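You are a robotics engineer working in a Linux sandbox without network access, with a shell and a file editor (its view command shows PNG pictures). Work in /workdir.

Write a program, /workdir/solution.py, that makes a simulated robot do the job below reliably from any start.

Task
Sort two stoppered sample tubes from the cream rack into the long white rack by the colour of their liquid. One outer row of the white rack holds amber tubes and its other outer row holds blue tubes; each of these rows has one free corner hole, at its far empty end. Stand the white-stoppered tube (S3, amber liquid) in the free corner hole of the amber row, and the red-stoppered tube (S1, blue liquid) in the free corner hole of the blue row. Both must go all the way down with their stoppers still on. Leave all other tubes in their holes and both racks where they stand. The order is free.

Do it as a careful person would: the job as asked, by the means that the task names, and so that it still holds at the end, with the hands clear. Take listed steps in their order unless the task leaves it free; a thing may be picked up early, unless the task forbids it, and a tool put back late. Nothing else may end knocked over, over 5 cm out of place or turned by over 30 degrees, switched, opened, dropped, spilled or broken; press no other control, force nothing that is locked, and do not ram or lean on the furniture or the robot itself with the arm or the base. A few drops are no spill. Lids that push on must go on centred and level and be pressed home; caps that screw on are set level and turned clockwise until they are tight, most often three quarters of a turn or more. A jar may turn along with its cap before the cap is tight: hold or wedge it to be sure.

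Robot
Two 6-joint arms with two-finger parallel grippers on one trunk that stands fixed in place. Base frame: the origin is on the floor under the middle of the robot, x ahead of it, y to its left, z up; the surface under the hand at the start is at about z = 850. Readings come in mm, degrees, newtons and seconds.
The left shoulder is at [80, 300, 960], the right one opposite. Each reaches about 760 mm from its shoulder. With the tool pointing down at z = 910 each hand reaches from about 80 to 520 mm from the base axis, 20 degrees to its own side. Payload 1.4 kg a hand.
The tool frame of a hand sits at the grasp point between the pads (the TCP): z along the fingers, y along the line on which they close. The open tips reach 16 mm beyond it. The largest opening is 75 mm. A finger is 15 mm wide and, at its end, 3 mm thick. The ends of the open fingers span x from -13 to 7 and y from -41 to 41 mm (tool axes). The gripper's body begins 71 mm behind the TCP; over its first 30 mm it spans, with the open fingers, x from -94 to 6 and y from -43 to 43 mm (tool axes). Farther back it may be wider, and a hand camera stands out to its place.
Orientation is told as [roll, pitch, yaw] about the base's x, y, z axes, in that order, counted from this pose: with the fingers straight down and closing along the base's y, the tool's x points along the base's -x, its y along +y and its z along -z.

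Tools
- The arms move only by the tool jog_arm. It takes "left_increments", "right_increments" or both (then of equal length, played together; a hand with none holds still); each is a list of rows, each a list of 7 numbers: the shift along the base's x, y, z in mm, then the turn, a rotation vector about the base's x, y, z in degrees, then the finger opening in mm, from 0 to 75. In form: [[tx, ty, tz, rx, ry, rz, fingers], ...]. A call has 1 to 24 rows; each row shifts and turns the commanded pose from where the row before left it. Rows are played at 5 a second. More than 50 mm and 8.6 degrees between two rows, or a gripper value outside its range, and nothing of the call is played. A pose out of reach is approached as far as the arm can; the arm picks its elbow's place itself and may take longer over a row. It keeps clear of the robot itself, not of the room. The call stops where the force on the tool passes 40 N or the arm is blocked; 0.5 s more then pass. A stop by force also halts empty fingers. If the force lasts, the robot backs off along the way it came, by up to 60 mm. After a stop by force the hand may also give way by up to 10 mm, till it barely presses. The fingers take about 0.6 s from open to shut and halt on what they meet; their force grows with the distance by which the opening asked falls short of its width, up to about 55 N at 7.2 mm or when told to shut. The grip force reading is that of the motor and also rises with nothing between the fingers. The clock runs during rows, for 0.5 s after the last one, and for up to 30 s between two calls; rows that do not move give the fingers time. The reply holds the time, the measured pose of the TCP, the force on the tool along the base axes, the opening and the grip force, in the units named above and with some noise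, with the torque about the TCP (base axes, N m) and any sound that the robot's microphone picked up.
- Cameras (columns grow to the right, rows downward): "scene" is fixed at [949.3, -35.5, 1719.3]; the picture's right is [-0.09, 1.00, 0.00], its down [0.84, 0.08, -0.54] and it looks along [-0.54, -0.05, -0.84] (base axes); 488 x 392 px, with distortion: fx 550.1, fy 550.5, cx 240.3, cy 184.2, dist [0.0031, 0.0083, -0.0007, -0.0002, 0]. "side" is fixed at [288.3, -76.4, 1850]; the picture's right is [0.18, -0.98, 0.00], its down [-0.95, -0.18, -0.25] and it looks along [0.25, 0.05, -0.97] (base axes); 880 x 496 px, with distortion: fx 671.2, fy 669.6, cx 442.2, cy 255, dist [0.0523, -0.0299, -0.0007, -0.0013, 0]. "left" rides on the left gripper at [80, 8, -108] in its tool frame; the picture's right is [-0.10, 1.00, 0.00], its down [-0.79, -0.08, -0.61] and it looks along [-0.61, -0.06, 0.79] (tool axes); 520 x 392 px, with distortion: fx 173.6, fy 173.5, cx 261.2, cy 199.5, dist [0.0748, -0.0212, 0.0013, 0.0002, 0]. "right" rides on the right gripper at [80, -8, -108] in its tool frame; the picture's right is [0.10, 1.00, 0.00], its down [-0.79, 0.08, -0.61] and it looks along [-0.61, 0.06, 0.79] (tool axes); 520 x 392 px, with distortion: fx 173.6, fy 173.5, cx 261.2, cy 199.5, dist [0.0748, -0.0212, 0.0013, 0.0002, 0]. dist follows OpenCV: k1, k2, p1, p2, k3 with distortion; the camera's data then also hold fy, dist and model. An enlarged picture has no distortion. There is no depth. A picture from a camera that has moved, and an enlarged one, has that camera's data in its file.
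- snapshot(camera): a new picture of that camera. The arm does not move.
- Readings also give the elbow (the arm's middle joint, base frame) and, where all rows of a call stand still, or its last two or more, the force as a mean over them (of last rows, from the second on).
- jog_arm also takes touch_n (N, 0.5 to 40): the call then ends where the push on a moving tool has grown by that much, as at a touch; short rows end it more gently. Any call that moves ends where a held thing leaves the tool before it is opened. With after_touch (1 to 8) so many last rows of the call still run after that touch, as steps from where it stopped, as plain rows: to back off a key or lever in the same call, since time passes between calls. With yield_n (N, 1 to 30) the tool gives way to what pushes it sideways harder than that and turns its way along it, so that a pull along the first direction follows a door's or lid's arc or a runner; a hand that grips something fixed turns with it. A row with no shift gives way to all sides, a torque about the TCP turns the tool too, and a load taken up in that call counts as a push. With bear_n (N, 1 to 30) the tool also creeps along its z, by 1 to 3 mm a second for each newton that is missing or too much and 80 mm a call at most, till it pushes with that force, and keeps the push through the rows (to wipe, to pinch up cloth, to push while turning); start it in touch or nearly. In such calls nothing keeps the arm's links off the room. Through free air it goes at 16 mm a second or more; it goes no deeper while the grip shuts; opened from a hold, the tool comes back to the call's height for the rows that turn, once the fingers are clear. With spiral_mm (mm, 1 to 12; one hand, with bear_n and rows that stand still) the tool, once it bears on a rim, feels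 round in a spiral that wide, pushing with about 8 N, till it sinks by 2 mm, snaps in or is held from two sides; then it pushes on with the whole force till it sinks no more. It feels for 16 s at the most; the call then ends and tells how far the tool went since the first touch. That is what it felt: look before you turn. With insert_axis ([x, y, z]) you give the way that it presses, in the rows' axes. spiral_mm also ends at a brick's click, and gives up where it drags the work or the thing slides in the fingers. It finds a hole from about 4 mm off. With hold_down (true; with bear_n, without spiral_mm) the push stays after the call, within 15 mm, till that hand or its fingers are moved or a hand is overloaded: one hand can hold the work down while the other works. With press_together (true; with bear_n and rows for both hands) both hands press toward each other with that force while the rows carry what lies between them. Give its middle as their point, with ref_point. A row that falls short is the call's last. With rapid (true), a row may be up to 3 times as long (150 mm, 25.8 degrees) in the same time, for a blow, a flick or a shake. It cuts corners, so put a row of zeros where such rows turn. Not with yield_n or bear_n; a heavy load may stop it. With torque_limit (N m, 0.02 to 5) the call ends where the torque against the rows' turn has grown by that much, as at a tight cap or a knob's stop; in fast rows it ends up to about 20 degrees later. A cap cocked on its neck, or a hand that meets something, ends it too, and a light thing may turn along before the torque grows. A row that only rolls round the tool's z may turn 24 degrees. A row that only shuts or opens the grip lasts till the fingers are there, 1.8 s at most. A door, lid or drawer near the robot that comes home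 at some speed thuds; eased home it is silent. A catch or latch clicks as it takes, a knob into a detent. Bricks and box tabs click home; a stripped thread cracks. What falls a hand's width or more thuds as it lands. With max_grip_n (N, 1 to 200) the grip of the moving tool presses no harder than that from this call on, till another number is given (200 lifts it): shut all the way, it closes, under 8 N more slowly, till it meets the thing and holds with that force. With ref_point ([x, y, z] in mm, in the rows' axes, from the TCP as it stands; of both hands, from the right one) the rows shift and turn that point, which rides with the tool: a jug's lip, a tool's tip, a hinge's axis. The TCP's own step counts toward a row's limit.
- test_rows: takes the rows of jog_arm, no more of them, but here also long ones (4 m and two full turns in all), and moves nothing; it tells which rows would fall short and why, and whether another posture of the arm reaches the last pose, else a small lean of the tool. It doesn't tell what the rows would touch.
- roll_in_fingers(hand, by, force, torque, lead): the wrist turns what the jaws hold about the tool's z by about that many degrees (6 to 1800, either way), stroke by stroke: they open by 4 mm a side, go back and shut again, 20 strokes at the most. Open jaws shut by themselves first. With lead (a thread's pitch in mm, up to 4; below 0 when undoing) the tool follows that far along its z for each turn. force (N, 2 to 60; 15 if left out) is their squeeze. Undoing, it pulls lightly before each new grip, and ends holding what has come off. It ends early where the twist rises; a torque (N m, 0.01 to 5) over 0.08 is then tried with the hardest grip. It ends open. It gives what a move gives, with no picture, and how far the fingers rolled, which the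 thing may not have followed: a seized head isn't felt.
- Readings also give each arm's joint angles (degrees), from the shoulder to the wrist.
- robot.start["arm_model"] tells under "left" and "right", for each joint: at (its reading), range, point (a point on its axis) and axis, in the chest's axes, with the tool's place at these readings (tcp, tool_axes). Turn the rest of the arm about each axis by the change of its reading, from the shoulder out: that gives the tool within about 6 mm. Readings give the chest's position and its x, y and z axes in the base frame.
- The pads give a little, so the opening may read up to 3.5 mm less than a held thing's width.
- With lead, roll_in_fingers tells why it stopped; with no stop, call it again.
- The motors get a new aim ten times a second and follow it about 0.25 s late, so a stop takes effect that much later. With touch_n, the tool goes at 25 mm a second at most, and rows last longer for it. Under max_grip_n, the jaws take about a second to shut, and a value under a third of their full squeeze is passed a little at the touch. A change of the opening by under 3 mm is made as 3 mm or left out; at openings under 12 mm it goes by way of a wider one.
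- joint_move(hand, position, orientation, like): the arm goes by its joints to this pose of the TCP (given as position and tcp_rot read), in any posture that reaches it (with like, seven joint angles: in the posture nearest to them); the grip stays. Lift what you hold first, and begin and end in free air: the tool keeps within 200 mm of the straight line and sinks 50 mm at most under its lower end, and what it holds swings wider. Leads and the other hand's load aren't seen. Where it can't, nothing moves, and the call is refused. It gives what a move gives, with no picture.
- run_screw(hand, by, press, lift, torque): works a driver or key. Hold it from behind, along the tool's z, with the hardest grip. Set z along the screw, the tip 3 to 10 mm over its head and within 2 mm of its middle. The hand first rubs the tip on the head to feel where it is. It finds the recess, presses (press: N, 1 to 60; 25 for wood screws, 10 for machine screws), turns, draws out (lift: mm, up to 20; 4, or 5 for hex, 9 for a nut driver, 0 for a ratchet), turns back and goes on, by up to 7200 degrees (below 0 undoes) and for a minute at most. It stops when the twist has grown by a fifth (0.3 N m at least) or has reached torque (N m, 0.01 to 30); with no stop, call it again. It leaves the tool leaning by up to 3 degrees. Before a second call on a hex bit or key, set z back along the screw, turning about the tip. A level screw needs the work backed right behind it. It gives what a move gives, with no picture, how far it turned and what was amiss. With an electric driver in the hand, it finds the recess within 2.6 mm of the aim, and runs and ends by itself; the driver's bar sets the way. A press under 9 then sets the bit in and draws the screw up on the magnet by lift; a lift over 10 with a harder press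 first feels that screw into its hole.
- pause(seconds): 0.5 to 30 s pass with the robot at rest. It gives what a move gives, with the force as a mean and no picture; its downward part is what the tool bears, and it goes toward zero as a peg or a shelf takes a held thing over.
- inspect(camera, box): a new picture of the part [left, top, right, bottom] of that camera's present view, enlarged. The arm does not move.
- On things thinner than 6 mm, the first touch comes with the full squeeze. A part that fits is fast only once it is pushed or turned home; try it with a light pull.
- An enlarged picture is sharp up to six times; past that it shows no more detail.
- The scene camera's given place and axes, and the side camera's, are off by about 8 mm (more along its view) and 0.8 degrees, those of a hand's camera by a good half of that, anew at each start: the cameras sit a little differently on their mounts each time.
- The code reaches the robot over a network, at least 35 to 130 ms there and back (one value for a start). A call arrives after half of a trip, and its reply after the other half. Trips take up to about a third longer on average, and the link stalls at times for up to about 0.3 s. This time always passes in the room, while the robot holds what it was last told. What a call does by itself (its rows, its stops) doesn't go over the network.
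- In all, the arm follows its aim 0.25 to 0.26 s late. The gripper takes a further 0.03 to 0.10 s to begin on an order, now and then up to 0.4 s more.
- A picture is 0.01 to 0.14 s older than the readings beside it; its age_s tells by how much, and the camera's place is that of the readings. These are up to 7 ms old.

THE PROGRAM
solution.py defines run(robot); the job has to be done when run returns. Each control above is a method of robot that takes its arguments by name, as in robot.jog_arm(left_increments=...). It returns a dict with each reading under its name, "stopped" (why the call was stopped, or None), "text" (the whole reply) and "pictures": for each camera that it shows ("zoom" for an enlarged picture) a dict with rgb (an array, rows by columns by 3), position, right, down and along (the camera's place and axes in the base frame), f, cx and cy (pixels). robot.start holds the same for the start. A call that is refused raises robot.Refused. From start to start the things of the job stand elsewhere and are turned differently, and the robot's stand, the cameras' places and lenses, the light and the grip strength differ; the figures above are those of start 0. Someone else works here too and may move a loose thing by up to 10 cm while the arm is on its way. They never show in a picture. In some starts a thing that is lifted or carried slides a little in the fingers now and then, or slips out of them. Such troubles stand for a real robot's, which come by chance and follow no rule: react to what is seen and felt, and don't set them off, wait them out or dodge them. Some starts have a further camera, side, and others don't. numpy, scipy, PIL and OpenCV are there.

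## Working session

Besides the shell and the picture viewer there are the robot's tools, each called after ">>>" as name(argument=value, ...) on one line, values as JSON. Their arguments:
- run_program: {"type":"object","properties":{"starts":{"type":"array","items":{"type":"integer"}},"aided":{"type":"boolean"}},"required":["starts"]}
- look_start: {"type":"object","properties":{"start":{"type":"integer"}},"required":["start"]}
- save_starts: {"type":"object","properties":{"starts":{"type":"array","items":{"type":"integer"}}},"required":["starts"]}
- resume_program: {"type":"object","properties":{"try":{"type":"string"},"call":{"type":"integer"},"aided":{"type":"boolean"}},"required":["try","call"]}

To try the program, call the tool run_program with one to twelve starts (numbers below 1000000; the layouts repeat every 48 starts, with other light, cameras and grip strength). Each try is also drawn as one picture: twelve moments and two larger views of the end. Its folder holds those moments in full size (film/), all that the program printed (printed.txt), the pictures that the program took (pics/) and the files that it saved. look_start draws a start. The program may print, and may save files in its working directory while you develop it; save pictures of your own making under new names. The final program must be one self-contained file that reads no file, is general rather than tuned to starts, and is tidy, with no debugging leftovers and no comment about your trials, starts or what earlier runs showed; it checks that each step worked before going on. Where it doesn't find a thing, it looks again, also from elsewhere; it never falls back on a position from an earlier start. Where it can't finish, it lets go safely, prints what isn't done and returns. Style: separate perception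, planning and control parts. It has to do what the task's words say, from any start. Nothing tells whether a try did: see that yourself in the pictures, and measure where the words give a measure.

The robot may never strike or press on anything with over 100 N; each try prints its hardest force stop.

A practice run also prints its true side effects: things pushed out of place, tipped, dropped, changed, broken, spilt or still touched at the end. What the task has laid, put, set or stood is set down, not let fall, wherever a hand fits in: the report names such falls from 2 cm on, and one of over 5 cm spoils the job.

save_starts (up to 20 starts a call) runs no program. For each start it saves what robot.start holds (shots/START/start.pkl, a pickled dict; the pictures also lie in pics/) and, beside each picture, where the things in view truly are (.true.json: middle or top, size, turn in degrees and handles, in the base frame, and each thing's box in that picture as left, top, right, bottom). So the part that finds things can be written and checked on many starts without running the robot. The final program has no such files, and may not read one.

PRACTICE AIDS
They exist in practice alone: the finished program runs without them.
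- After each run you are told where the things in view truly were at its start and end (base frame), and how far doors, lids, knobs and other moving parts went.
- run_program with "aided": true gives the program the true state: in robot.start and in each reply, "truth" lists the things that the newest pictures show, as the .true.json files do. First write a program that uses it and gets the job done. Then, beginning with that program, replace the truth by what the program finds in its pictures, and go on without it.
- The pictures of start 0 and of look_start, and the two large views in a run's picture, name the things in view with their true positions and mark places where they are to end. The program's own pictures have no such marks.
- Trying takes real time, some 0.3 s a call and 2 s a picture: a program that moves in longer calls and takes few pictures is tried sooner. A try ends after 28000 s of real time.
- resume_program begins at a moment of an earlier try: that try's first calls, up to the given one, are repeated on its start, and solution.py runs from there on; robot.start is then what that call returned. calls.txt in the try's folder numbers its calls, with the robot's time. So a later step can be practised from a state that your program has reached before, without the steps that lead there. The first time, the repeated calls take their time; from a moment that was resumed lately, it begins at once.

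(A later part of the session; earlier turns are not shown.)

View /workdir/v/a.png

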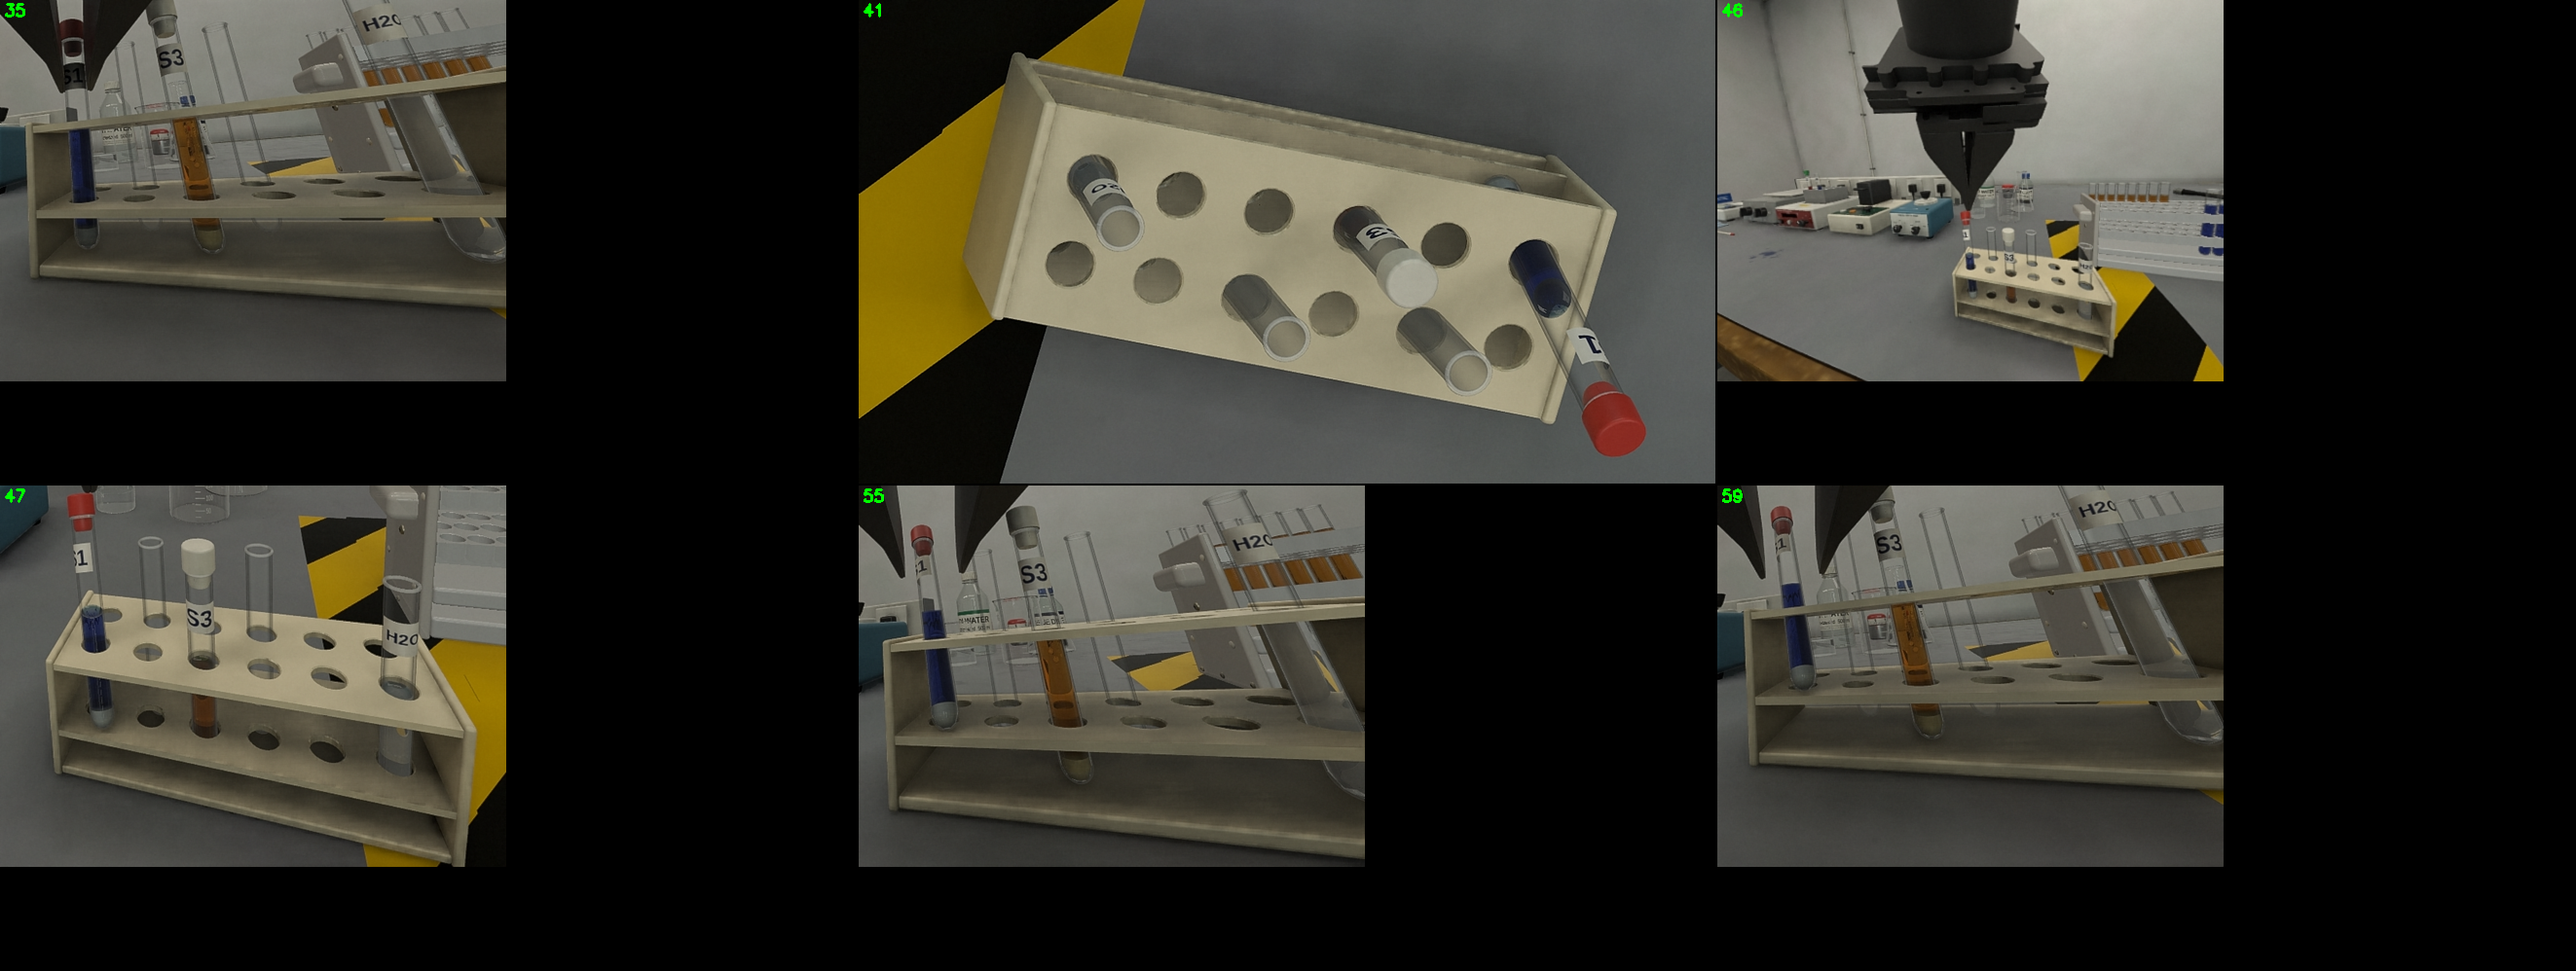

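```bash
cd /workdir && wc -l src/*.py && cat src/a_geometry.py src/b_models.py
```

```text
   73 src/a_geometry.py
  151 src/b_models.py
  383 src/c_perception.py
   93 src/d_kinematics.py
   97 src/e_planner.py
   54 src/f_control.py
  119 src/g_hand.py
  119 src/h_skills.py
  111 src/i_job.py
 1200 total
"""Moves two stoppered tubes from the cream rack to their corner holes in the white rack.

Parts: geometry, object models, perception, planning, control, and the job itself.
Lengths are in mm; angles are in radians unless a name or a comment says degrees.
"""
import itertools
from collections import namedtuple

import cv2
import numpy as np
from scipy import fft, ndimage, optimize
from scipy.spatial.transform import Rotation

# ----------------------------------------------------------------------------- geometry

UP = np.array([0.0, 0.0, 1.0])
TOOL_DOWN = np.diag([-1.0, 1.0, -1.0])


def unit(v):
    v = np.asarray(v, float)
    return v / np.maximum(np.linalg.norm(v, axis=-1, keepdims=True), 1e-12)


def turn(vector):
    """Rotation matrix of a rotation vector."""
    return cv2.Rodrigues(np.asarray(vector, float).reshape(3, 1))[0]


def turn_vector(matrix):
    return Rotation.from_matrix(matrix).as_rotvec()


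def turn_onto(a, b):
    """The smallest rotation that takes direction a to direction b."""
    axis = np.cross(a, b)
    return turn(unit(axis) * np.arctan2(np.linalg.norm(axis), np.dot(a, b)))


def frame(rotation=None, origin=(0, 0, 0)):
    """A 4 x 4 pose."""
    pose = np.eye(4)
    if rotation is not None:
        u, _, vt = np.linalg.svd(rotation)
        pose[:3, :3] = u @ vt
    pose[:3, 3] = origin
    return pose


def inverse(pose):
    return frame(pose[:3, :3].T, -pose[:3, :3].T @ pose[:3, 3])


def apply(pose, points):
    return np.asarray(points, float) @ pose[:3, :3].T + pose[:3, 3]


def nudge(step, centre=(0, 0, 0)):
    """The motion that turns by step[3:] about centre and shifts by step[:3]."""
    pose = np.eye(4)
    pose[:3, :3] = turn(step[3:])
    pose[:3, 3] = centre - pose[:3, :3] @ centre + step[:3]
    return pose


def difference(a, b):
    """Shift and rotation vector that take pose b to pose a."""
    return np.r_[a[:3, 3] - b[:3, 3], turn_vector(a[:3, :3] @ b[:3, :3].T)]


def tool_rotation(pitch, yaw, roll=0.0):
    """Tool axes for angles in degrees; pitch 0 points down and pitch 90 ahead."""
    return Rotation.from_euler("xyz", [roll, -pitch, yaw], degrees=True).as_matrix() @ TOOL_DOWN


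# ----------------------------------------------------------------------------- object models

TABLE_Z = 850.0
TUBE_RADIUS, TUBE_LENGTH = 6.0, 100.0
STOPPER_RADIUS, STOPPER_HEIGHT = 7.0, 11.0
FINGER_EDGE, FINGER_REACH = 7.0, 16.0       # a fingertip's corner, along the tool's x and z
BLUE, AMBER, RED = range(3)


def line_samples(a, b, spacing=4.0):
    """Points on a straight edge, each followed by the edge's direction."""
    a, b = np.array(a, float), np.array(b, float)
    count = max(2, round(np.linalg.norm(b - a) / spacing))
    points = a + np.outer((np.arange(count) + 0.5) / count, b - a)
    return np.c_[points, np.tile(unit(b - a), (count, 1))]


def ring_samples(x, y, z, radius, count=12):
    """Points on a level circle, each followed by its tangent."""
    angle = (np.arange(count) + 0.5) * 2 * np.pi / count
    cos, sin, zero = np.cos(angle), np.sin(angle), np.zeros(count)
    return np.c_[x + radius * cos, y + radius * sin, zero + z, -sin, cos, zero]


class Rack:
    """A rack in its own frame: origin on the table under its middle, y along its rows."""

    def __init__(self, name, rows, columns, pitch, hole_radius, plates, shelves, half_width, ends, seat):
        self.name, self.pitch, self.seat = name, np.array(pitch), seat
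        self.top, self.guide = plates[0][1], plates[1][1]       # tops of the two plates with holes
        grid = np.stack(np.meshgrid(np.arange(rows) - (rows - 1) / 2,
                                    np.arange(columns) - (columns - 1) / 2, indexing="ij"), -1)
        self.holes = grid * self.pitch
        inner, outer, end_width, end_height = ends
        self.size = np.array([end_width, outer, end_height])
        self.boxes, rims, outline = [], [], []
        for low, high in plates:
            rims += [ring_samples(x, y, high, hole_radius) for x, y in self.holes.reshape(-1, 2)]
        for low, high in plates + shelves:
            self.boxes.append(((-half_width, -inner, low), (half_width, inner, high)))
            for x, z in itertools.product((-half_width, half_width), (low, high)):
                outline.append(line_samples((x, 2 - inner, z), (x, inner - 2, z)))
        for side in (-1, 1):
            near, far = sorted((side * inner, side * outer))
            self.boxes.append(((-end_width, near, 0), (end_width, far, end_height)))
            for y in (near, far):
                outline.append(line_samples((3 - end_width, y, end_height), (end_width - 3, y, end_height)))
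                outline += [line_samples((x, y, 4), (x, y, end_height - 3)) for x in (-end_width, end_width)]
            outline.append(line_samples((3 - end_width, side * inner, self.top),
                                        (end_width - 3, side * inner, self.top)))
        self.edges = np.vstack(rims + outline)
        self.is_rim = np.arange(len(self.edges)) < sum(map(len, rims))
        self.corners = np.array(list(itertools.product(*zip(self.size * (-1, -1, 0), self.size))))
        self.blocks = [((0, 0), (end_width, inner), self.top)]      # (middle, half size, top) of its solid parts
        self.blocks += [((0, side * (inner + outer) / 2), (end_width, (outer - inner) / 2), end_height)
                        for side in (-1, 1)]
        self.tubes = {}     # hole: top of the tube that stands in it
        self.marks = np.zeros((0, 5))   # (x, y, z, colour, weight): where a colour should or shouldn't show

    def hidden(self, points, eye, by_tubes=True):
        """Which points the rack's own parts hide from an eye (all in the rack's frame)."""
        ray = eye - points
        ray[np.abs(ray) < 1e-6] = 1e-6
        hidden = np.zeros(len(points), bool)
        for low, high in self.boxes:
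            a, b = (np.add(low, 0.15) - points) / ray, (np.subtract(high, 0.15) - points) / ray
            enter, leave = np.minimum(a, b).max(1), np.maximum(a, b).min(1)
            hidden |= (enter < leave) & (leave > 0)
        for hole, top in self.tubes.items() if by_tubes else []:
            hidden |= behind_tube(points, eye, hole, self.seat, top, TUBE_RADIUS + 0.4)
        return hidden


def behind_tube(points, eye, axis, low, high, radius):
    """Which points an upright cylinder hides from an eye."""
    ray, offset = eye - points, points[:, :2] - axis
    flat = (ray[:, :2] ** 2).sum(1) + 1e-9
    nearest = -(offset * ray[:, :2]).sum(1) / flat
    depth = radius ** 2 - ((offset + nearest[:, None] * ray[:, :2]) ** 2).sum(1)
    half = np.sqrt(np.maximum(depth, 0) / flat)
    a, b = (np.array([[low], [high]]) - points[:, 2]) / (ray[:, 2] + 1e-9)
    enter = np.maximum(np.maximum(nearest - half, np.minimum(a, b)), 0)
    return (depth > 0) & (enter < np.minimum(nearest + half, np.maximum(a, b)))


def cream_rack():
    return Rack("cream", 2, 6, (26.0, 26.0), 6.8, plates=[(57.0, 60.0), (22.0, 25.0)], shelves=[(1.4, 4.4)],
                half_width=32.0, ends=(80.5, 84.0, 32.4, 61.7), seat=5.0)


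def white_rack(mirrored=False):
    """The white rack, amber tubes in its +x row; mirrored tells at which end they stand."""
    rack = Rack("white", 4, 15, (21.55, 15.15), 6.5, plates=[(91.5, 103.0), (57.5, 69.1)],
                shelves=[(26.6, 36.2), (3.0, 15.2)], half_width=41.8, ends=(117.7, 124.7, 42.0, 115.0), seat=37.0)
    rack.blocks += [((0, side * 134), (24, 10), 111.0) for side in (-1, 1)]     # a handle, at either end
    marks, rack.goals = [], {}
    for colour, row, count in ((AMBER, rack.holes[-1, ::-1], 8), (BLUE, rack.holes[0], 7)):
        row = row * (1, -1 if mirrored else 1)
        rack.goals[colour] = tuple(row[-1])
        rack.tubes.update({(x, y): rack.seat + TUBE_LENGTH for x, y in row[:count]})
        for index, (x, y) in enumerate(row[:-1]):
            marks += [(x, y, z, colour, 1 if index < count else -1) for z in (45, 74, 81, 105, 109)]
    rack.marks = np.array(marks, float)
    return rack


def tube_edges(eye):
    """The edges that a stoppered tube shows to an eye, in its own frame: z along it from its bottom."""
    front = unit(eye * (1, 1, 0))
    side = np.cross(UP, front)
    edges = []
    for radius, low, high, spacing in ((5.2, 8, 51, 2.5), (6.0, 6, 71, 5.0), (5.05, 95.5, 98.5, 1.0),
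                                       (STOPPER_RADIUS, 101, 110, 1.5)):
        edges += [line_samples(x * side + low * UP, x * side + high * UP, spacing) for x in (-radius, radius)]
    for radius, z in ((5.2, 9.5), (5.2, 52.5), (6.05, 72.0), (6.05, 86.0), (4.1, 92.3), (6.7, 100.3), (6.5, 111.0)):
        ring = ring_samples(0, 0, z, radius, 28)
        far_side = (z > 110 and eye[2] > z) or (90 < z < 95 and eye[2] < z)
        edges.append(ring[ring[:, :3] @ front * (-1 if far_side else 1) > 0.6 * radius])
    down = np.cross(side, unit(eye - TUBE_RADIUS * UP))
    angle = np.linspace(-1.2, 1.2, 13)[:, None]
    for radius in (TUBE_RADIUS, 5.15):
        edges.append(np.c_[TUBE_RADIUS * UP + radius * (np.cos(angle) * down + np.sin(angle) * side),
                           np.cos(angle) * side - np.sin(angle) * down])
    return np.vstack(edges)


def liquid_marks(eye):
    """Points (x, y, z, weight) where the liquid's colour should, or shouldn't, show to an eye."""
    front = unit(eye * (1, 1, 0))
    side = np.cross(UP, front)
    marks = [(*(x * side + z * UP), weight) for z in range(18, 48, 3)
             for x, weight in ((-7, -1), (-4, 1), (0, 1), (4, 1), (7, -1))]
    marks += [(*(5 * front + x * side + z * UP), weight) for x in (-2, 0, 2)
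              for z, weight in ((6, -1), (8, -1), (16, 1), (48, 1), (50, 1), (62, -1))]
    return np.array(marks)


def gripper_points(opening, camera_y):
    """Points (tool frame) on those sides of the gripper that come near things, each with a margin to keep."""
    points = []
    for z, side in itertools.product(np.arange(FINGER_REACH, -72, -4), (-1, 1)):
        thickness = np.interp(-z, (-16, 8, 45, 71), (3, 8, 27, 30))
        points += [(FINGER_EDGE, side * (opening / 2 + y), z, 0) for y in np.linspace(0, thickness, 5)]
        points += [(x, side * (opening / 2 + thickness), z, 0) for x in np.arange(0, 0.93 * z - 21, -6)[:6]]
    points += [(x, y, z, 2) for x, y in [(7, y) for y in range(-45, 46, 6)] + [(-10, -45), (-10, 45)]
               for z in range(-71, -102, -6)]
    points += [(x, camera_y * x / 85, -120, 9) for x in range(0, 80, 6)]
    points += [(x, camera_y + y, z, 5) for x, y, z in itertools.product((72, 86, 100), (-11, 0, 11), (-107, -120, -133))]
    return np.array(points, float)
```

```bash
cd /workdir && cat src/c_perception.py
```

```text
# ----------------------------------------------------------------------------- perception

GOOD_FIT = 0.6      # least score of a rack that is taken as seen


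def ramp(value, low, high):
    return np.clip((value - low) / (high - low), 0, 1)


def sample(image, pixels):
    """Values of an image at any array of (u, v) places; zero outside it."""
    flat = np.asarray(pixels, np.float32).reshape(-1, 2)
    padded = np.zeros((-(-max(len(flat), 1) // 1024) * 1024, 2), np.float32)
    padded[:len(flat)] = np.clip(flat, -1e4, 1e4)
    values = cv2.remap(image, padded.reshape(-1, 1024, 2), None, cv2.INTER_LINEAR)
    return values.reshape((-1,) + image.shape[2:])[:len(flat)].reshape(pixels.shape[:-1] + image.shape[2:])


def log_gradients(rgb, blur):
    image = np.log(cv2.GaussianBlur(rgb.astype(np.float32), (0, 0), blur) + 25)
    return [cv2.Sobel(image, cv2.CV_32F, dx, 1 - dx) * (blur / 8) for dx in (1, 0)]


def orientation_field(gx, gy):
    """Edge direction as (cos 2a, sin 2a), of length near one on any clear edge, dark or light."""
    xx, yy, xy = (gx * gx).sum(-1), (gy * gy).sum(-1), (gx * gy).sum(-1)
    return np.dstack([xx - yy, 2 * xy]) / (xx + yy + 0.018 ** 2)[..., None]


class View:
    """One picture without distortion, with the pose that its camera is said to have."""

    def __init__(self, picture):
        self.rgb = np.ascontiguousarray(picture["rgb"])
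        self.size = np.array(self.rgb.shape[1::-1])
        self.f = float(picture["f"])
        self.centre = np.array([picture["cx"], picture["cy"]], float)
        self.pose = frame(np.c_[picture["right"], picture["down"], picture["along"]], picture["position"])
        if "dist" in picture:
            matrix = np.array([[self.f, 0, self.centre[0]], [0, picture["fy"], self.centre[1]], [0, 0, 1]])
            wanted = matrix.copy()
            wanted[1, 1] = self.f
            self.rgb = cv2.undistort(self.rgb, matrix, np.array(picture["dist"], float), None, wanted)
        self.gx, self.gy = log_gradients(self.rgb, 0.9)
        self.field = orientation_field(self.gx, self.gy)
        red, green, blue = np.moveaxis(np.log(cv2.GaussianBlur(self.rgb.astype(np.float32), (0, 0), 0.7) + 12), -1, 0)
        self.colours = np.dstack([
            ramp(blue - np.maximum(red, green), 0.15, 0.45),
            ramp(red - green, 0.22, 0.38) * ramp(green - blue, 0.12, 0.3),
            ramp(red - green, 0.5, 0.8) * ramp(green - blue, 0.4, 0.2)])

    def pixels(self, points):
        """Where points, given in the camera's frame, lie in the picture."""
        return self.centre + self.f * points[..., :2] / np.maximum(points[..., 2:], 1e-3)

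    def inside(self, pixels, margin=3):
        return ((pixels >= margin) & (pixels <= self.size - 1 - margin)).all(-1)

    def outline(self, pose, edges):
        """Pixels and unit normals of edge samples of a thing with this pose in the camera's frame."""
        points = apply(pose, edges[:, :3])
        pixels = self.pixels(points)
        along = unit(self.pixels(points + 0.1 * edges[:, 3:] @ pose[:3, :3].T) - pixels)
        return pixels, along[:, ::-1] * (-1, 1)

    def nearest_edges(self, pixels, normals, reach):
        """For each pixel, how far along its normal the best edge lies, and that edge's clearness (0 to 1)."""
        steps = np.linspace(-reach - 0.7, reach + 0.7, 2 * int(np.ceil(reach * 1.4)) + 3)
        places = pixels[:, None] + steps[:, None] * normals[:, None]
        gx, gy = sample(self.gx, places), sample(self.gy, places)
        nx, ny = normals[:, None, :1], normals[:, None, 1:]
        across = np.linalg.norm(gx * nx + gy * ny, axis=-1)
        along = np.linalg.norm(gx * ny - gy * nx, axis=-1)
        middle = across[:, 1:-1]
        peak = (middle >= across[:, :-2]) & (middle > across[:, 2:]) & (middle > 2 * along[:, 1:-1])
        clearness = peak * middle ** 2 / (middle ** 2 + 0.015 ** 2)
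        best = (clearness * np.exp(-1.2 * (steps[1:-1] / reach) ** 2)).argmax(1)
        rows = np.arange(len(pixels))
        a, b, c = (across[rows, best + i] for i in range(3))
        fraction = np.clip(0.5 * (a - c) / np.minimum(a - 2 * b + c, -1e-9), -0.5, 0.5)
        return steps[best + 1] + fraction * (steps[1] - steps[0]), clearness[rows, best] * self.inside(pixels)


def doubled(normals):
    return np.stack([normals[..., 0] ** 2 - normals[..., 1] ** 2, 2 * normals[..., 0] * normals[..., 1]], -1)


class RackFit:
    """Fits a rack to one picture. Its poses take rack points into the camera's frame."""

    def __init__(self, view, rack, pose, covered=None):
        self.view, self.rack = view, rack
        eye = inverse(pose)[:3, 3]
        pixels = view.pixels(apply(pose, rack.edges[:, :3]))
        margin = -0.15 * view.size[0]
        shown = ~rack.hidden(rack.edges[:, :3], eye) & view.inside(pixels, margin)
        if covered is not None:
            shown &= ~covered(rack.edges[:, :3], eye)
        self.edges, self.is_rim = rack.edges[shown], rack.is_rim[shown]
        facing = rack.marks[:, :3] + 5.5 * unit((eye - rack.marks[:, :3]) * (1, 1, 0))
        self.marks = np.c_[facing, rack.marks[:, 3:]][~rack.hidden(facing, eye, by_tubes=False)]
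        self.middle = self.edges[:, :3].mean(0) if len(self.edges) else np.zeros(3)
        self.scale = view.f / max(apply(pose, self.middle)[2], 50)      # pixels per mm

    def colour_score(self, colours, pixels):
        """How well the colours at the marks' pixels (last but one axis) agree with the marks."""
        weights = self.marks[:, 4]
        values = sample(colours, pixels)[..., np.arange(len(weights)), self.marks[:, 3].astype(int)]
        return values @ weights / max((weights > 0).sum(), 1)

    def score(self, pose):
        """Share of the edges that are found where this pose puts them, and the colours' agreement."""
        pixels, normals = self.view.outline(pose, self.edges)
        inside = self.view.inside(pixels)
        agreement = (sample(self.view.field, pixels) * doubled(normals)).sum(1) * inside
        edges = agreement.sum() / max(inside.sum(), 0.6 * len(inside), 60)
        return edges + 0.25 * self.colour_score(self.view.colours, self.view.pixels(apply(pose, self.marks[:, :3])))

    def refine(self, pose, reaches, spread=(15.0, 0.06), every=1):
        """Pulls the model's edges onto the picture's; spread (mm, rad) is how far the pose may be off."""
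        view, edges = self.view, self.edges[::every]
        trust = np.where(self.is_rim[::every], 1.0, 0.5)
        prior = np.diag(np.repeat(1 / np.square(spread), 3))
        moved = np.zeros(6)
        for reach in reaches:
            reach = max(reach * self.scale, 1.5)
            pixels, normals = view.outline(pose, edges)
            gaps, clearness = view.nearest_edges(pixels, normals, reach)
            points, centre = apply(pose, edges[:, :3]), apply(pose, self.middle)
            depth = np.maximum(points[:, 2:], 1.0)
            slope = np.c_[normals, -(normals * points[:, :2] / depth).sum(1)] * view.f / depth
            jacobian = np.c_[slope, np.cross(points - centre, slope)]
            step = np.zeros(6)
            for width in (reach / 1.5, reach / 3, reach / 4):
                weights = trust * clearness / (1 + ((gaps - jacobian @ step) / width) ** 2) / (3 * reach) ** 2 * 4
                information = jacobian.T @ (jacobian * weights[:, None]) + prior
                step = np.linalg.solve(information, jacobian.T @ (weights * gaps) - prior @ moved)
            pose, moved = nudge(step, centre) @ pose, moved + step
        return pose

    def guesses(self, pose, swing, count):
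        """The likeliest poses if the camera is turned by up to swing and stands a little elsewhere."""
        view, edges = self.view, self.edges[::max(1, len(self.edges) // 260)]
        field = cv2.GaussianBlur(view.field, (0, 0), max(1.1 * self.scale, 0.8))
        colours = cv2.GaussianBlur(view.colours, (0, 0), max(2.0 * self.scale, 0.8))
        centre = apply(pose, self.middle)
        sight = unit(centre)
        side = unit(np.cross(sight, (0, 1, 0)))
        axes = np.array([side, np.cross(sight, side), sight])
        half = int(np.ceil(swing * np.linalg.norm(centre) / 2.2))
        grid = np.stack(np.meshgrid(*[np.linspace(-swing, swing, 2 * half + 1)] * 2), -1)
        pans = Rotation.from_rotvec(grid.reshape(-1, 2) @ axes[:2]).as_matrix().astype(np.float32)
        variants = [np.zeros(4)]
        if swing > 0.04:
            variants += [np.array(v) for v in itertools.product((-.04, .04), (-.04, .04), (-.04, 0, .04), (-.03, .03))]
        found = []
        for variant in variants:
            start = nudge(np.r_[variant[3] * centre, variant[:3] @ axes], centre) @ pose
            wanted = doubled(view.outline(start, edges)[1]).astype(np.float32)
            points = apply(start, np.r_[edges[:, :3], self.marks[:, :3]]).astype(np.float32)
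            pixels = view.pixels(points @ pans.transpose(0, 2, 1))
            scores = sample(field, pixels[:, :len(edges)]).reshape(len(pans), -1) @ wanted.ravel() / len(edges)
            scores = (scores + 0.15 * self.colour_score(colours, pixels[:, len(edges):])).reshape(grid.shape[:2])
            peaks = np.flatnonzero(scores == ndimage.maximum_filter(scores, 3))
            found += [(scores.flat[i], frame(pans[i].astype(float)) @ start)
                      for i in peaks[np.argsort(-scores.flat[peaks])[:3]]]
        return [pose for _, pose in sorted(found, key=lambda entry: -entry[0])[:count]]


def fit_rack(view, rack, pose, swing, covered=None):
    """The rack's pose in the camera's frame, near the given one, and the score of that fit."""
    fit = RackFit(view, rack, pose, covered)
    if len(fit.edges) < 60:
        return pose, 0.0
    starts = fit.guesses(pose, swing, 10 if swing > 0.04 else 3) if swing else [pose]
    every = max(1, len(fit.edges) // 500)
    best = max((fit.refine(start, (3, 3, 2, 2, 1.2), every=every) for start in starts), key=fit.score)
    fit = RackFit(view, rack, best, covered)
    while swing:
        shifts = [(0, side * rack.pitch[1], 0) for side in (-1, 1)] + [(side * rack.pitch[0], 0, 0) for side in (-1, 1)]
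        rival = max((fit.refine(best @ frame(None, shift), (2, 1.2), every=every) for shift in shifts), key=fit.score)
        if fit.score(rival) < fit.score(best) + 0.005:
            break
        best = rival
    fit = RackFit(view, rack, best, covered)
    best = fit.refine(best, (2, 1.5, 1.0, 0.8, 0.6))
    return best, fit.score(best)


def standing(pose):
    """The nearest pose of a thing that stands level on the table."""
    yaw = np.arctan2(pose[1, 0] - pose[0, 1], pose[0, 0] + pose[1, 1])
    return frame(turn(yaw * UP), (*pose[:2, 3], TABLE_Z))


def scan_table(view, rack, count, area=((200, -520), (1000, 680)), cell=2.0):
    """Likely places of a rack anywhere on the table: matches its top plate in a view from above."""
    x, y = (np.arange(low, high, cell) for low, high in zip(*area))
    plane = np.stack(np.broadcast_arrays(x[None], y[:, None], TABLE_Z + rack.top), -1)
    pixels = view.pixels(apply(inverse(view.pose), plane))
    field = orientation_field(*log_gradients(sample(view.rgb, pixels), 0.6))
    field *= ndimage.binary_erosion(view.inside(pixels), iterations=2)[..., None]
    spectrum = fft.fft2(field[..., 0] + 1j * field[..., 1])
    edges = rack.edges[np.abs(rack.edges[:, 2] - rack.top) < 0.01]
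    best, best_yaw = np.full(field.shape[:2], -1.0), np.zeros(field.shape[:2])
    for yaw in np.arange(0, np.pi, 1.6 * cell / rack.size[1]):
        spin = turn(yaw * UP)[:2, :2]
        columns, rows = np.rint(edges[:, :2] @ spin.T / cell).astype(int).T
        template = np.zeros(field.shape[:2], np.complex64)
        np.add.at(template, (rows, columns), -((edges[:, 3:5] @ spin.T) @ (1, 1j)) ** 2)
        match = fft.ifft2(spectrum * np.conj(fft.fft2(template))).real / len(edges)
        best_yaw[match > best] = yaw
        best = np.maximum(best, match)
    peaks = np.argwhere(best == ndimage.maximum_filter(best, 25))
    peaks = peaks[np.argsort(-best[tuple(peaks.T)])[:count]]
    return [(best[row, column], frame(turn(best_yaw[row, column] * UP), (x[column], y[row], TABLE_Z)))
            for row, column in peaks]


def find_mount(view, mount, opening):
    """The camera's pose on the tool, from where the two dark fingertips show; None if they don't."""
    tips = np.array([[FINGER_EDGE, side * (opening / 2 + 1.8), FINGER_REACH] for side in (-1, 1)])
    grey = cv2.GaussianBlur(view.rgb.max(2), (0, 0), 1.0)
    dark = cv2.threshold(grey, 0, 1, cv2.THRESH_BINARY_INV + cv2.THRESH_OTSU)[1]
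    labels = cv2.connectedComponents(dark)[1]
    found = []
    for tip in tips:
        face = tip - list(itertools.product((0, 8, 16), (-4, 0, 4), (20, 26, 32)))
        columns, rows = np.clip(view.pixels(apply(inverse(mount), face)), 0, view.size - 1).astype(int).T
        votes = np.bincount(labels[rows, columns], minlength=2)[1:]
        if not votes.any():
            return None
        finger = np.argwhere(labels == votes.argmax() + 1)[:, ::-1]
        end, stem = view.pixels(apply(inverse(mount), [tip, tip - (0, 0, 10)]))
        height = finger @ unit(end - stem)
        found.append(finger[height > height.max() - 2.5].mean(0))

    def misses(origin):
        return (view.pixels(apply(inverse(frame(mount[:3, :3], origin)), tips)) - found).ravel()

    fit = optimize.least_squares(misses, mount[:3, 3])
    if np.abs(fit.fun).max() > 0.008 * view.f or np.linalg.norm(fit.x - mount[:3, 3]) > 16:
        return None
    return frame(mount[:3, :3], fit.x)


class TubeFit:
    """Fits a stoppered tube to several pictures.

    Each sight is a view with its camera's pose; all poses are in one frame. The spread tells how far the
    tube may be off along and about the axes of the pivot, a pose in that frame.
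    """

    def __init__(self, sights, colour, pose, pivot, spread, hidden=None):
        self.colour, self.start, self.pivot, self.spread = colour, pose, pivot, np.asarray(spread, float)
        self.sights = []
        for view, camera in sights:
            eye = apply(inverse(pose), camera[:3, 3])
            edges, marks = tube_edges(eye), liquid_marks(eye)
            if hidden is not None:
                edges, marks = (part[~hidden(apply(pose, part[:, :3]), camera[:3, 3])] for part in (edges, marks))
            self.sights.append((view, inverse(camera), edges, marks, view.f / np.linalg.norm(eye - 50 * UP)))

    def pose(self, step):
        return self.pivot @ nudge(step) @ inverse(self.pivot) @ self.start

    def scores(self, steps, blur=0.0):
        """How well edges and colour agree with the pictures after each of these steps (blur in mm)."""
        spins = Rotation.from_rotvec(steps[:, 3:]).as_matrix().astype(np.float32)
        local = inverse(self.pivot) @ self.start
        edge_sum, edge_count, colour_sum, colour_count = 0.0, 0.0, 0.0, 0.0
        for view, to_camera, edges, marks, scale in self.sights:
            field, colours = view.field, np.ascontiguousarray(view.colours[..., self.colour])
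            if blur:
                field, colours = (cv2.GaussianBlur(image, (0, 0), blur * scale) for image in (field, colours))
                field *= np.sqrt(max(blur * scale, 1))
            points = apply(local, np.r_[edges[:, :3], marks[:, :3]]) @ spins.transpose(0, 2, 1) + steps[:, None, :3]
            pixels = view.pixels(apply(to_camera @ self.pivot, points))
            inside = view.inside(pixels)
            wanted = doubled(view.outline(to_camera @ self.start, edges)[1])
            edge_sum += ((sample(field, pixels[:, :len(edges)]) * wanted).sum(-1) * inside[:, :len(edges)]).sum(1)
            colour_sum += sample(colours, pixels[:, len(edges):]) @ marks[:, 3]
            edge_count += inside[:, :len(edges)].sum(1).mean()
            colour_count += (inside[:, len(edges):] @ (marks[:, 3] > 0).astype(float)).mean()
        return edge_sum / max(edge_count, 30), colour_sum / max(colour_count, 15)

    def merit(self, steps, blur=0.0):
        edges, colour = self.scores(steps, blur)
        return edges + 0.4 * colour - 0.004 * ((steps / self.spread) ** 2).sum(1)

    def refine(self, step, reaches):
        """Pulls the tube's edges onto those of the pictures."""
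        prior = np.diag(1 / self.spread ** 2)
        for reach in reaches:
            pose, rows, gaps, trust = self.pose(step), [], [], []
            for view, to_camera, edges, _, scale in self.sights:
                pixels, normals = view.outline(to_camera @ pose, edges)
                gap, clearness = view.nearest_edges(pixels, normals, max(reach * scale, 1.0))
                points = apply(to_camera @ pose, edges[:, :3])
                slope = np.c_[normals, -(normals * points[:, :2] / points[:, 2:]).sum(1)] * view.f / points[:, 2:]
                slope = slope @ (to_camera @ self.pivot)[:3, :3] / scale
                arms = apply(inverse(self.pivot) @ pose, edges[:, :3]) - step[:3]
                rows.append(np.c_[slope, np.cross(arms, slope)])
                gaps.append(gap / scale)
                trust.append(clearness / (0.3 ** 2 + (1.5 / scale) ** 2 + reach ** 2))
            jacobian, gaps, trust = np.vstack(rows), np.concatenate(gaps), np.concatenate(trust)
            change = np.zeros(6)
            for width in (reach, reach / 1.5, reach / 2):
                weights = trust / (1 + ((gaps - jacobian @ change) / width) ** 2)
                information = jacobian.T @ (jacobian * weights[:, None]) + prior
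                change = np.linalg.solve(information, jacobian.T @ (weights * gaps) - prior @ step)
            step = step + change
        return step

    def best(self):
        """The tube's pose, with the scores of its edges and of its colour."""
        dice = np.random.default_rng(0)
        steps, spread = np.zeros((1, 6)), self.spread
        for blur, kept in ((1.6, 30), (1.0, 20), (0.6, 12), (0.4, 6)):
            steps = np.r_[steps, steps[dice.integers(len(steps), size=900)] + dice.normal(size=(900, 6)) * spread]
            steps = steps[np.argsort(-self.merit(steps, blur))[:kept]]
            spread = np.minimum(self.spread, blur * np.repeat([0.9, 0.016], 3))
        steps = np.array([self.refine(step, (1.0, 0.7, 0.5, 0.4, 0.3)) for step in (np.zeros(6), *steps)])
        step = steps[self.merit(steps).argmax()]
        return self.pose(step), *(float(score[0]) for score in self.scores(step[None]))


def hole_evidence(view, rack, pose, hole):
    """How much a hole seems to hold a tube, a stopper, and each colour (all about 0 to 1)."""
    foot = np.r_[hole, rack.seat]
    eye = inverse(pose)[:3, 3]
    tube = pose @ frame(None, foot)
    side = np.cross(UP, unit((eye - foot) * (1, 1, 0)))
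    glass = [line_samples(x * side + 62 * UP, x * side + 98 * UP, 3.0) for x in (-5.7, 5.7)]
    glass += [ring_samples(0, 0, TUBE_LENGTH, 5.8, 20)]
    stopper = tube_edges(eye - foot)
    leans = [frame(turn((a, b, 0))) for a, b in itertools.product(np.linspace(-0.027, 0.027, 7), repeat=2)]
    shapes = []
    for edges in (np.vstack(glass), stopper[stopper[:, 2] > 92]):
        outlines = (view.outline(tube @ lean, edges) for lean in leans)
        shapes.append(max((sample(view.field, pixels) * doubled(normals)).sum(1).mean() for pixels, normals in outlines))
    liquid = foot + [x * side + z * UP for x in (-3, 0, 3) for z in range(12, 52, 3)]
    liquid = liquid[~rack.hidden(liquid, eye, by_tubes=False)]
    head = foot + [x * side + z * UP for x in (-3, 0, 3) for z in (103, 106, 109)]
    blue, amber, _ = sample(view.colours, view.pixels(apply(pose, liquid))).sum(0) / max(len(liquid), 6)
    return *shapes, blue, amber, sample(view.colours, view.pixels(apply(pose, head)))[:, RED].mean()


def read_rack(view, rack, pose):
    """The holes that hold a tube, and of those the hole of each sample that is seen, by its liquid's colour."""
    holes = [tuple(hole) for hole in rack.holes.reshape(-1, 2)]
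    glass, stopper, blue, amber, red = np.array([hole_evidence(view, rack, pose, hole) for hole in holes]).T
    likeness = {BLUE: stopper + 0.5 * red + 0.3 * blue, AMBER: stopper - 0.5 * red + 0.3 * amber}
    samples = {colour: holes[scores.argmax()] for colour, scores in likeness.items()
               if scores.max() > 0.5 and (red[scores.argmax()] > 0.4) == (colour == BLUE)}
    return [hole for hole, score in zip(holes, glass) if score > 0.38 or hole in samples.values()], samples


def enlarge(robot, camera, lens, points, margin=8.0):
    """An enlarged picture of points that are given in the camera's frame; lens is any whole view of that camera."""
    pixels = np.clip(lens.pixels(points), 0, lens.size)
    low, high = pixels.min(0) - margin, pixels.max(0) + margin
    half = lens.size / 2 * np.clip(((high - low) / lens.size).max(), 1 / 6, 1)
    middle = np.clip((low + high) / 2, half, lens.size - half)
    box = [*map(float, middle - half), *map(float, middle + half)]
    return View(robot.inspect(camera=camera, box=box)["pictures"]["zoom"])


def search_rack(robot, camera, whole, models):
    """Looks for a rack all over a camera's whole view: its score, the model that fits, and its pose in the camera."""
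    best = (0.0, None, None)
    for _, guess in scan_table(whole, models[0], 3):
        guess = inverse(whole.pose) @ guess
        view = enlarge(robot, camera, whole, apply(guess, models[0].corners))
        swing = 12.0 / np.linalg.norm(guess[:3, 3])
        for rack, half_turns in itertools.product(models, range(len(models))):
            pose, score = fit_rack(view, rack, guess @ frame(turn(half_turns * np.pi * UP)), min(swing, 0.04))
            best = max(best, (score, rack, pose), key=lambda entry: entry[0])
        if best[0] > GOOD_FIT:
            break
    return best
```

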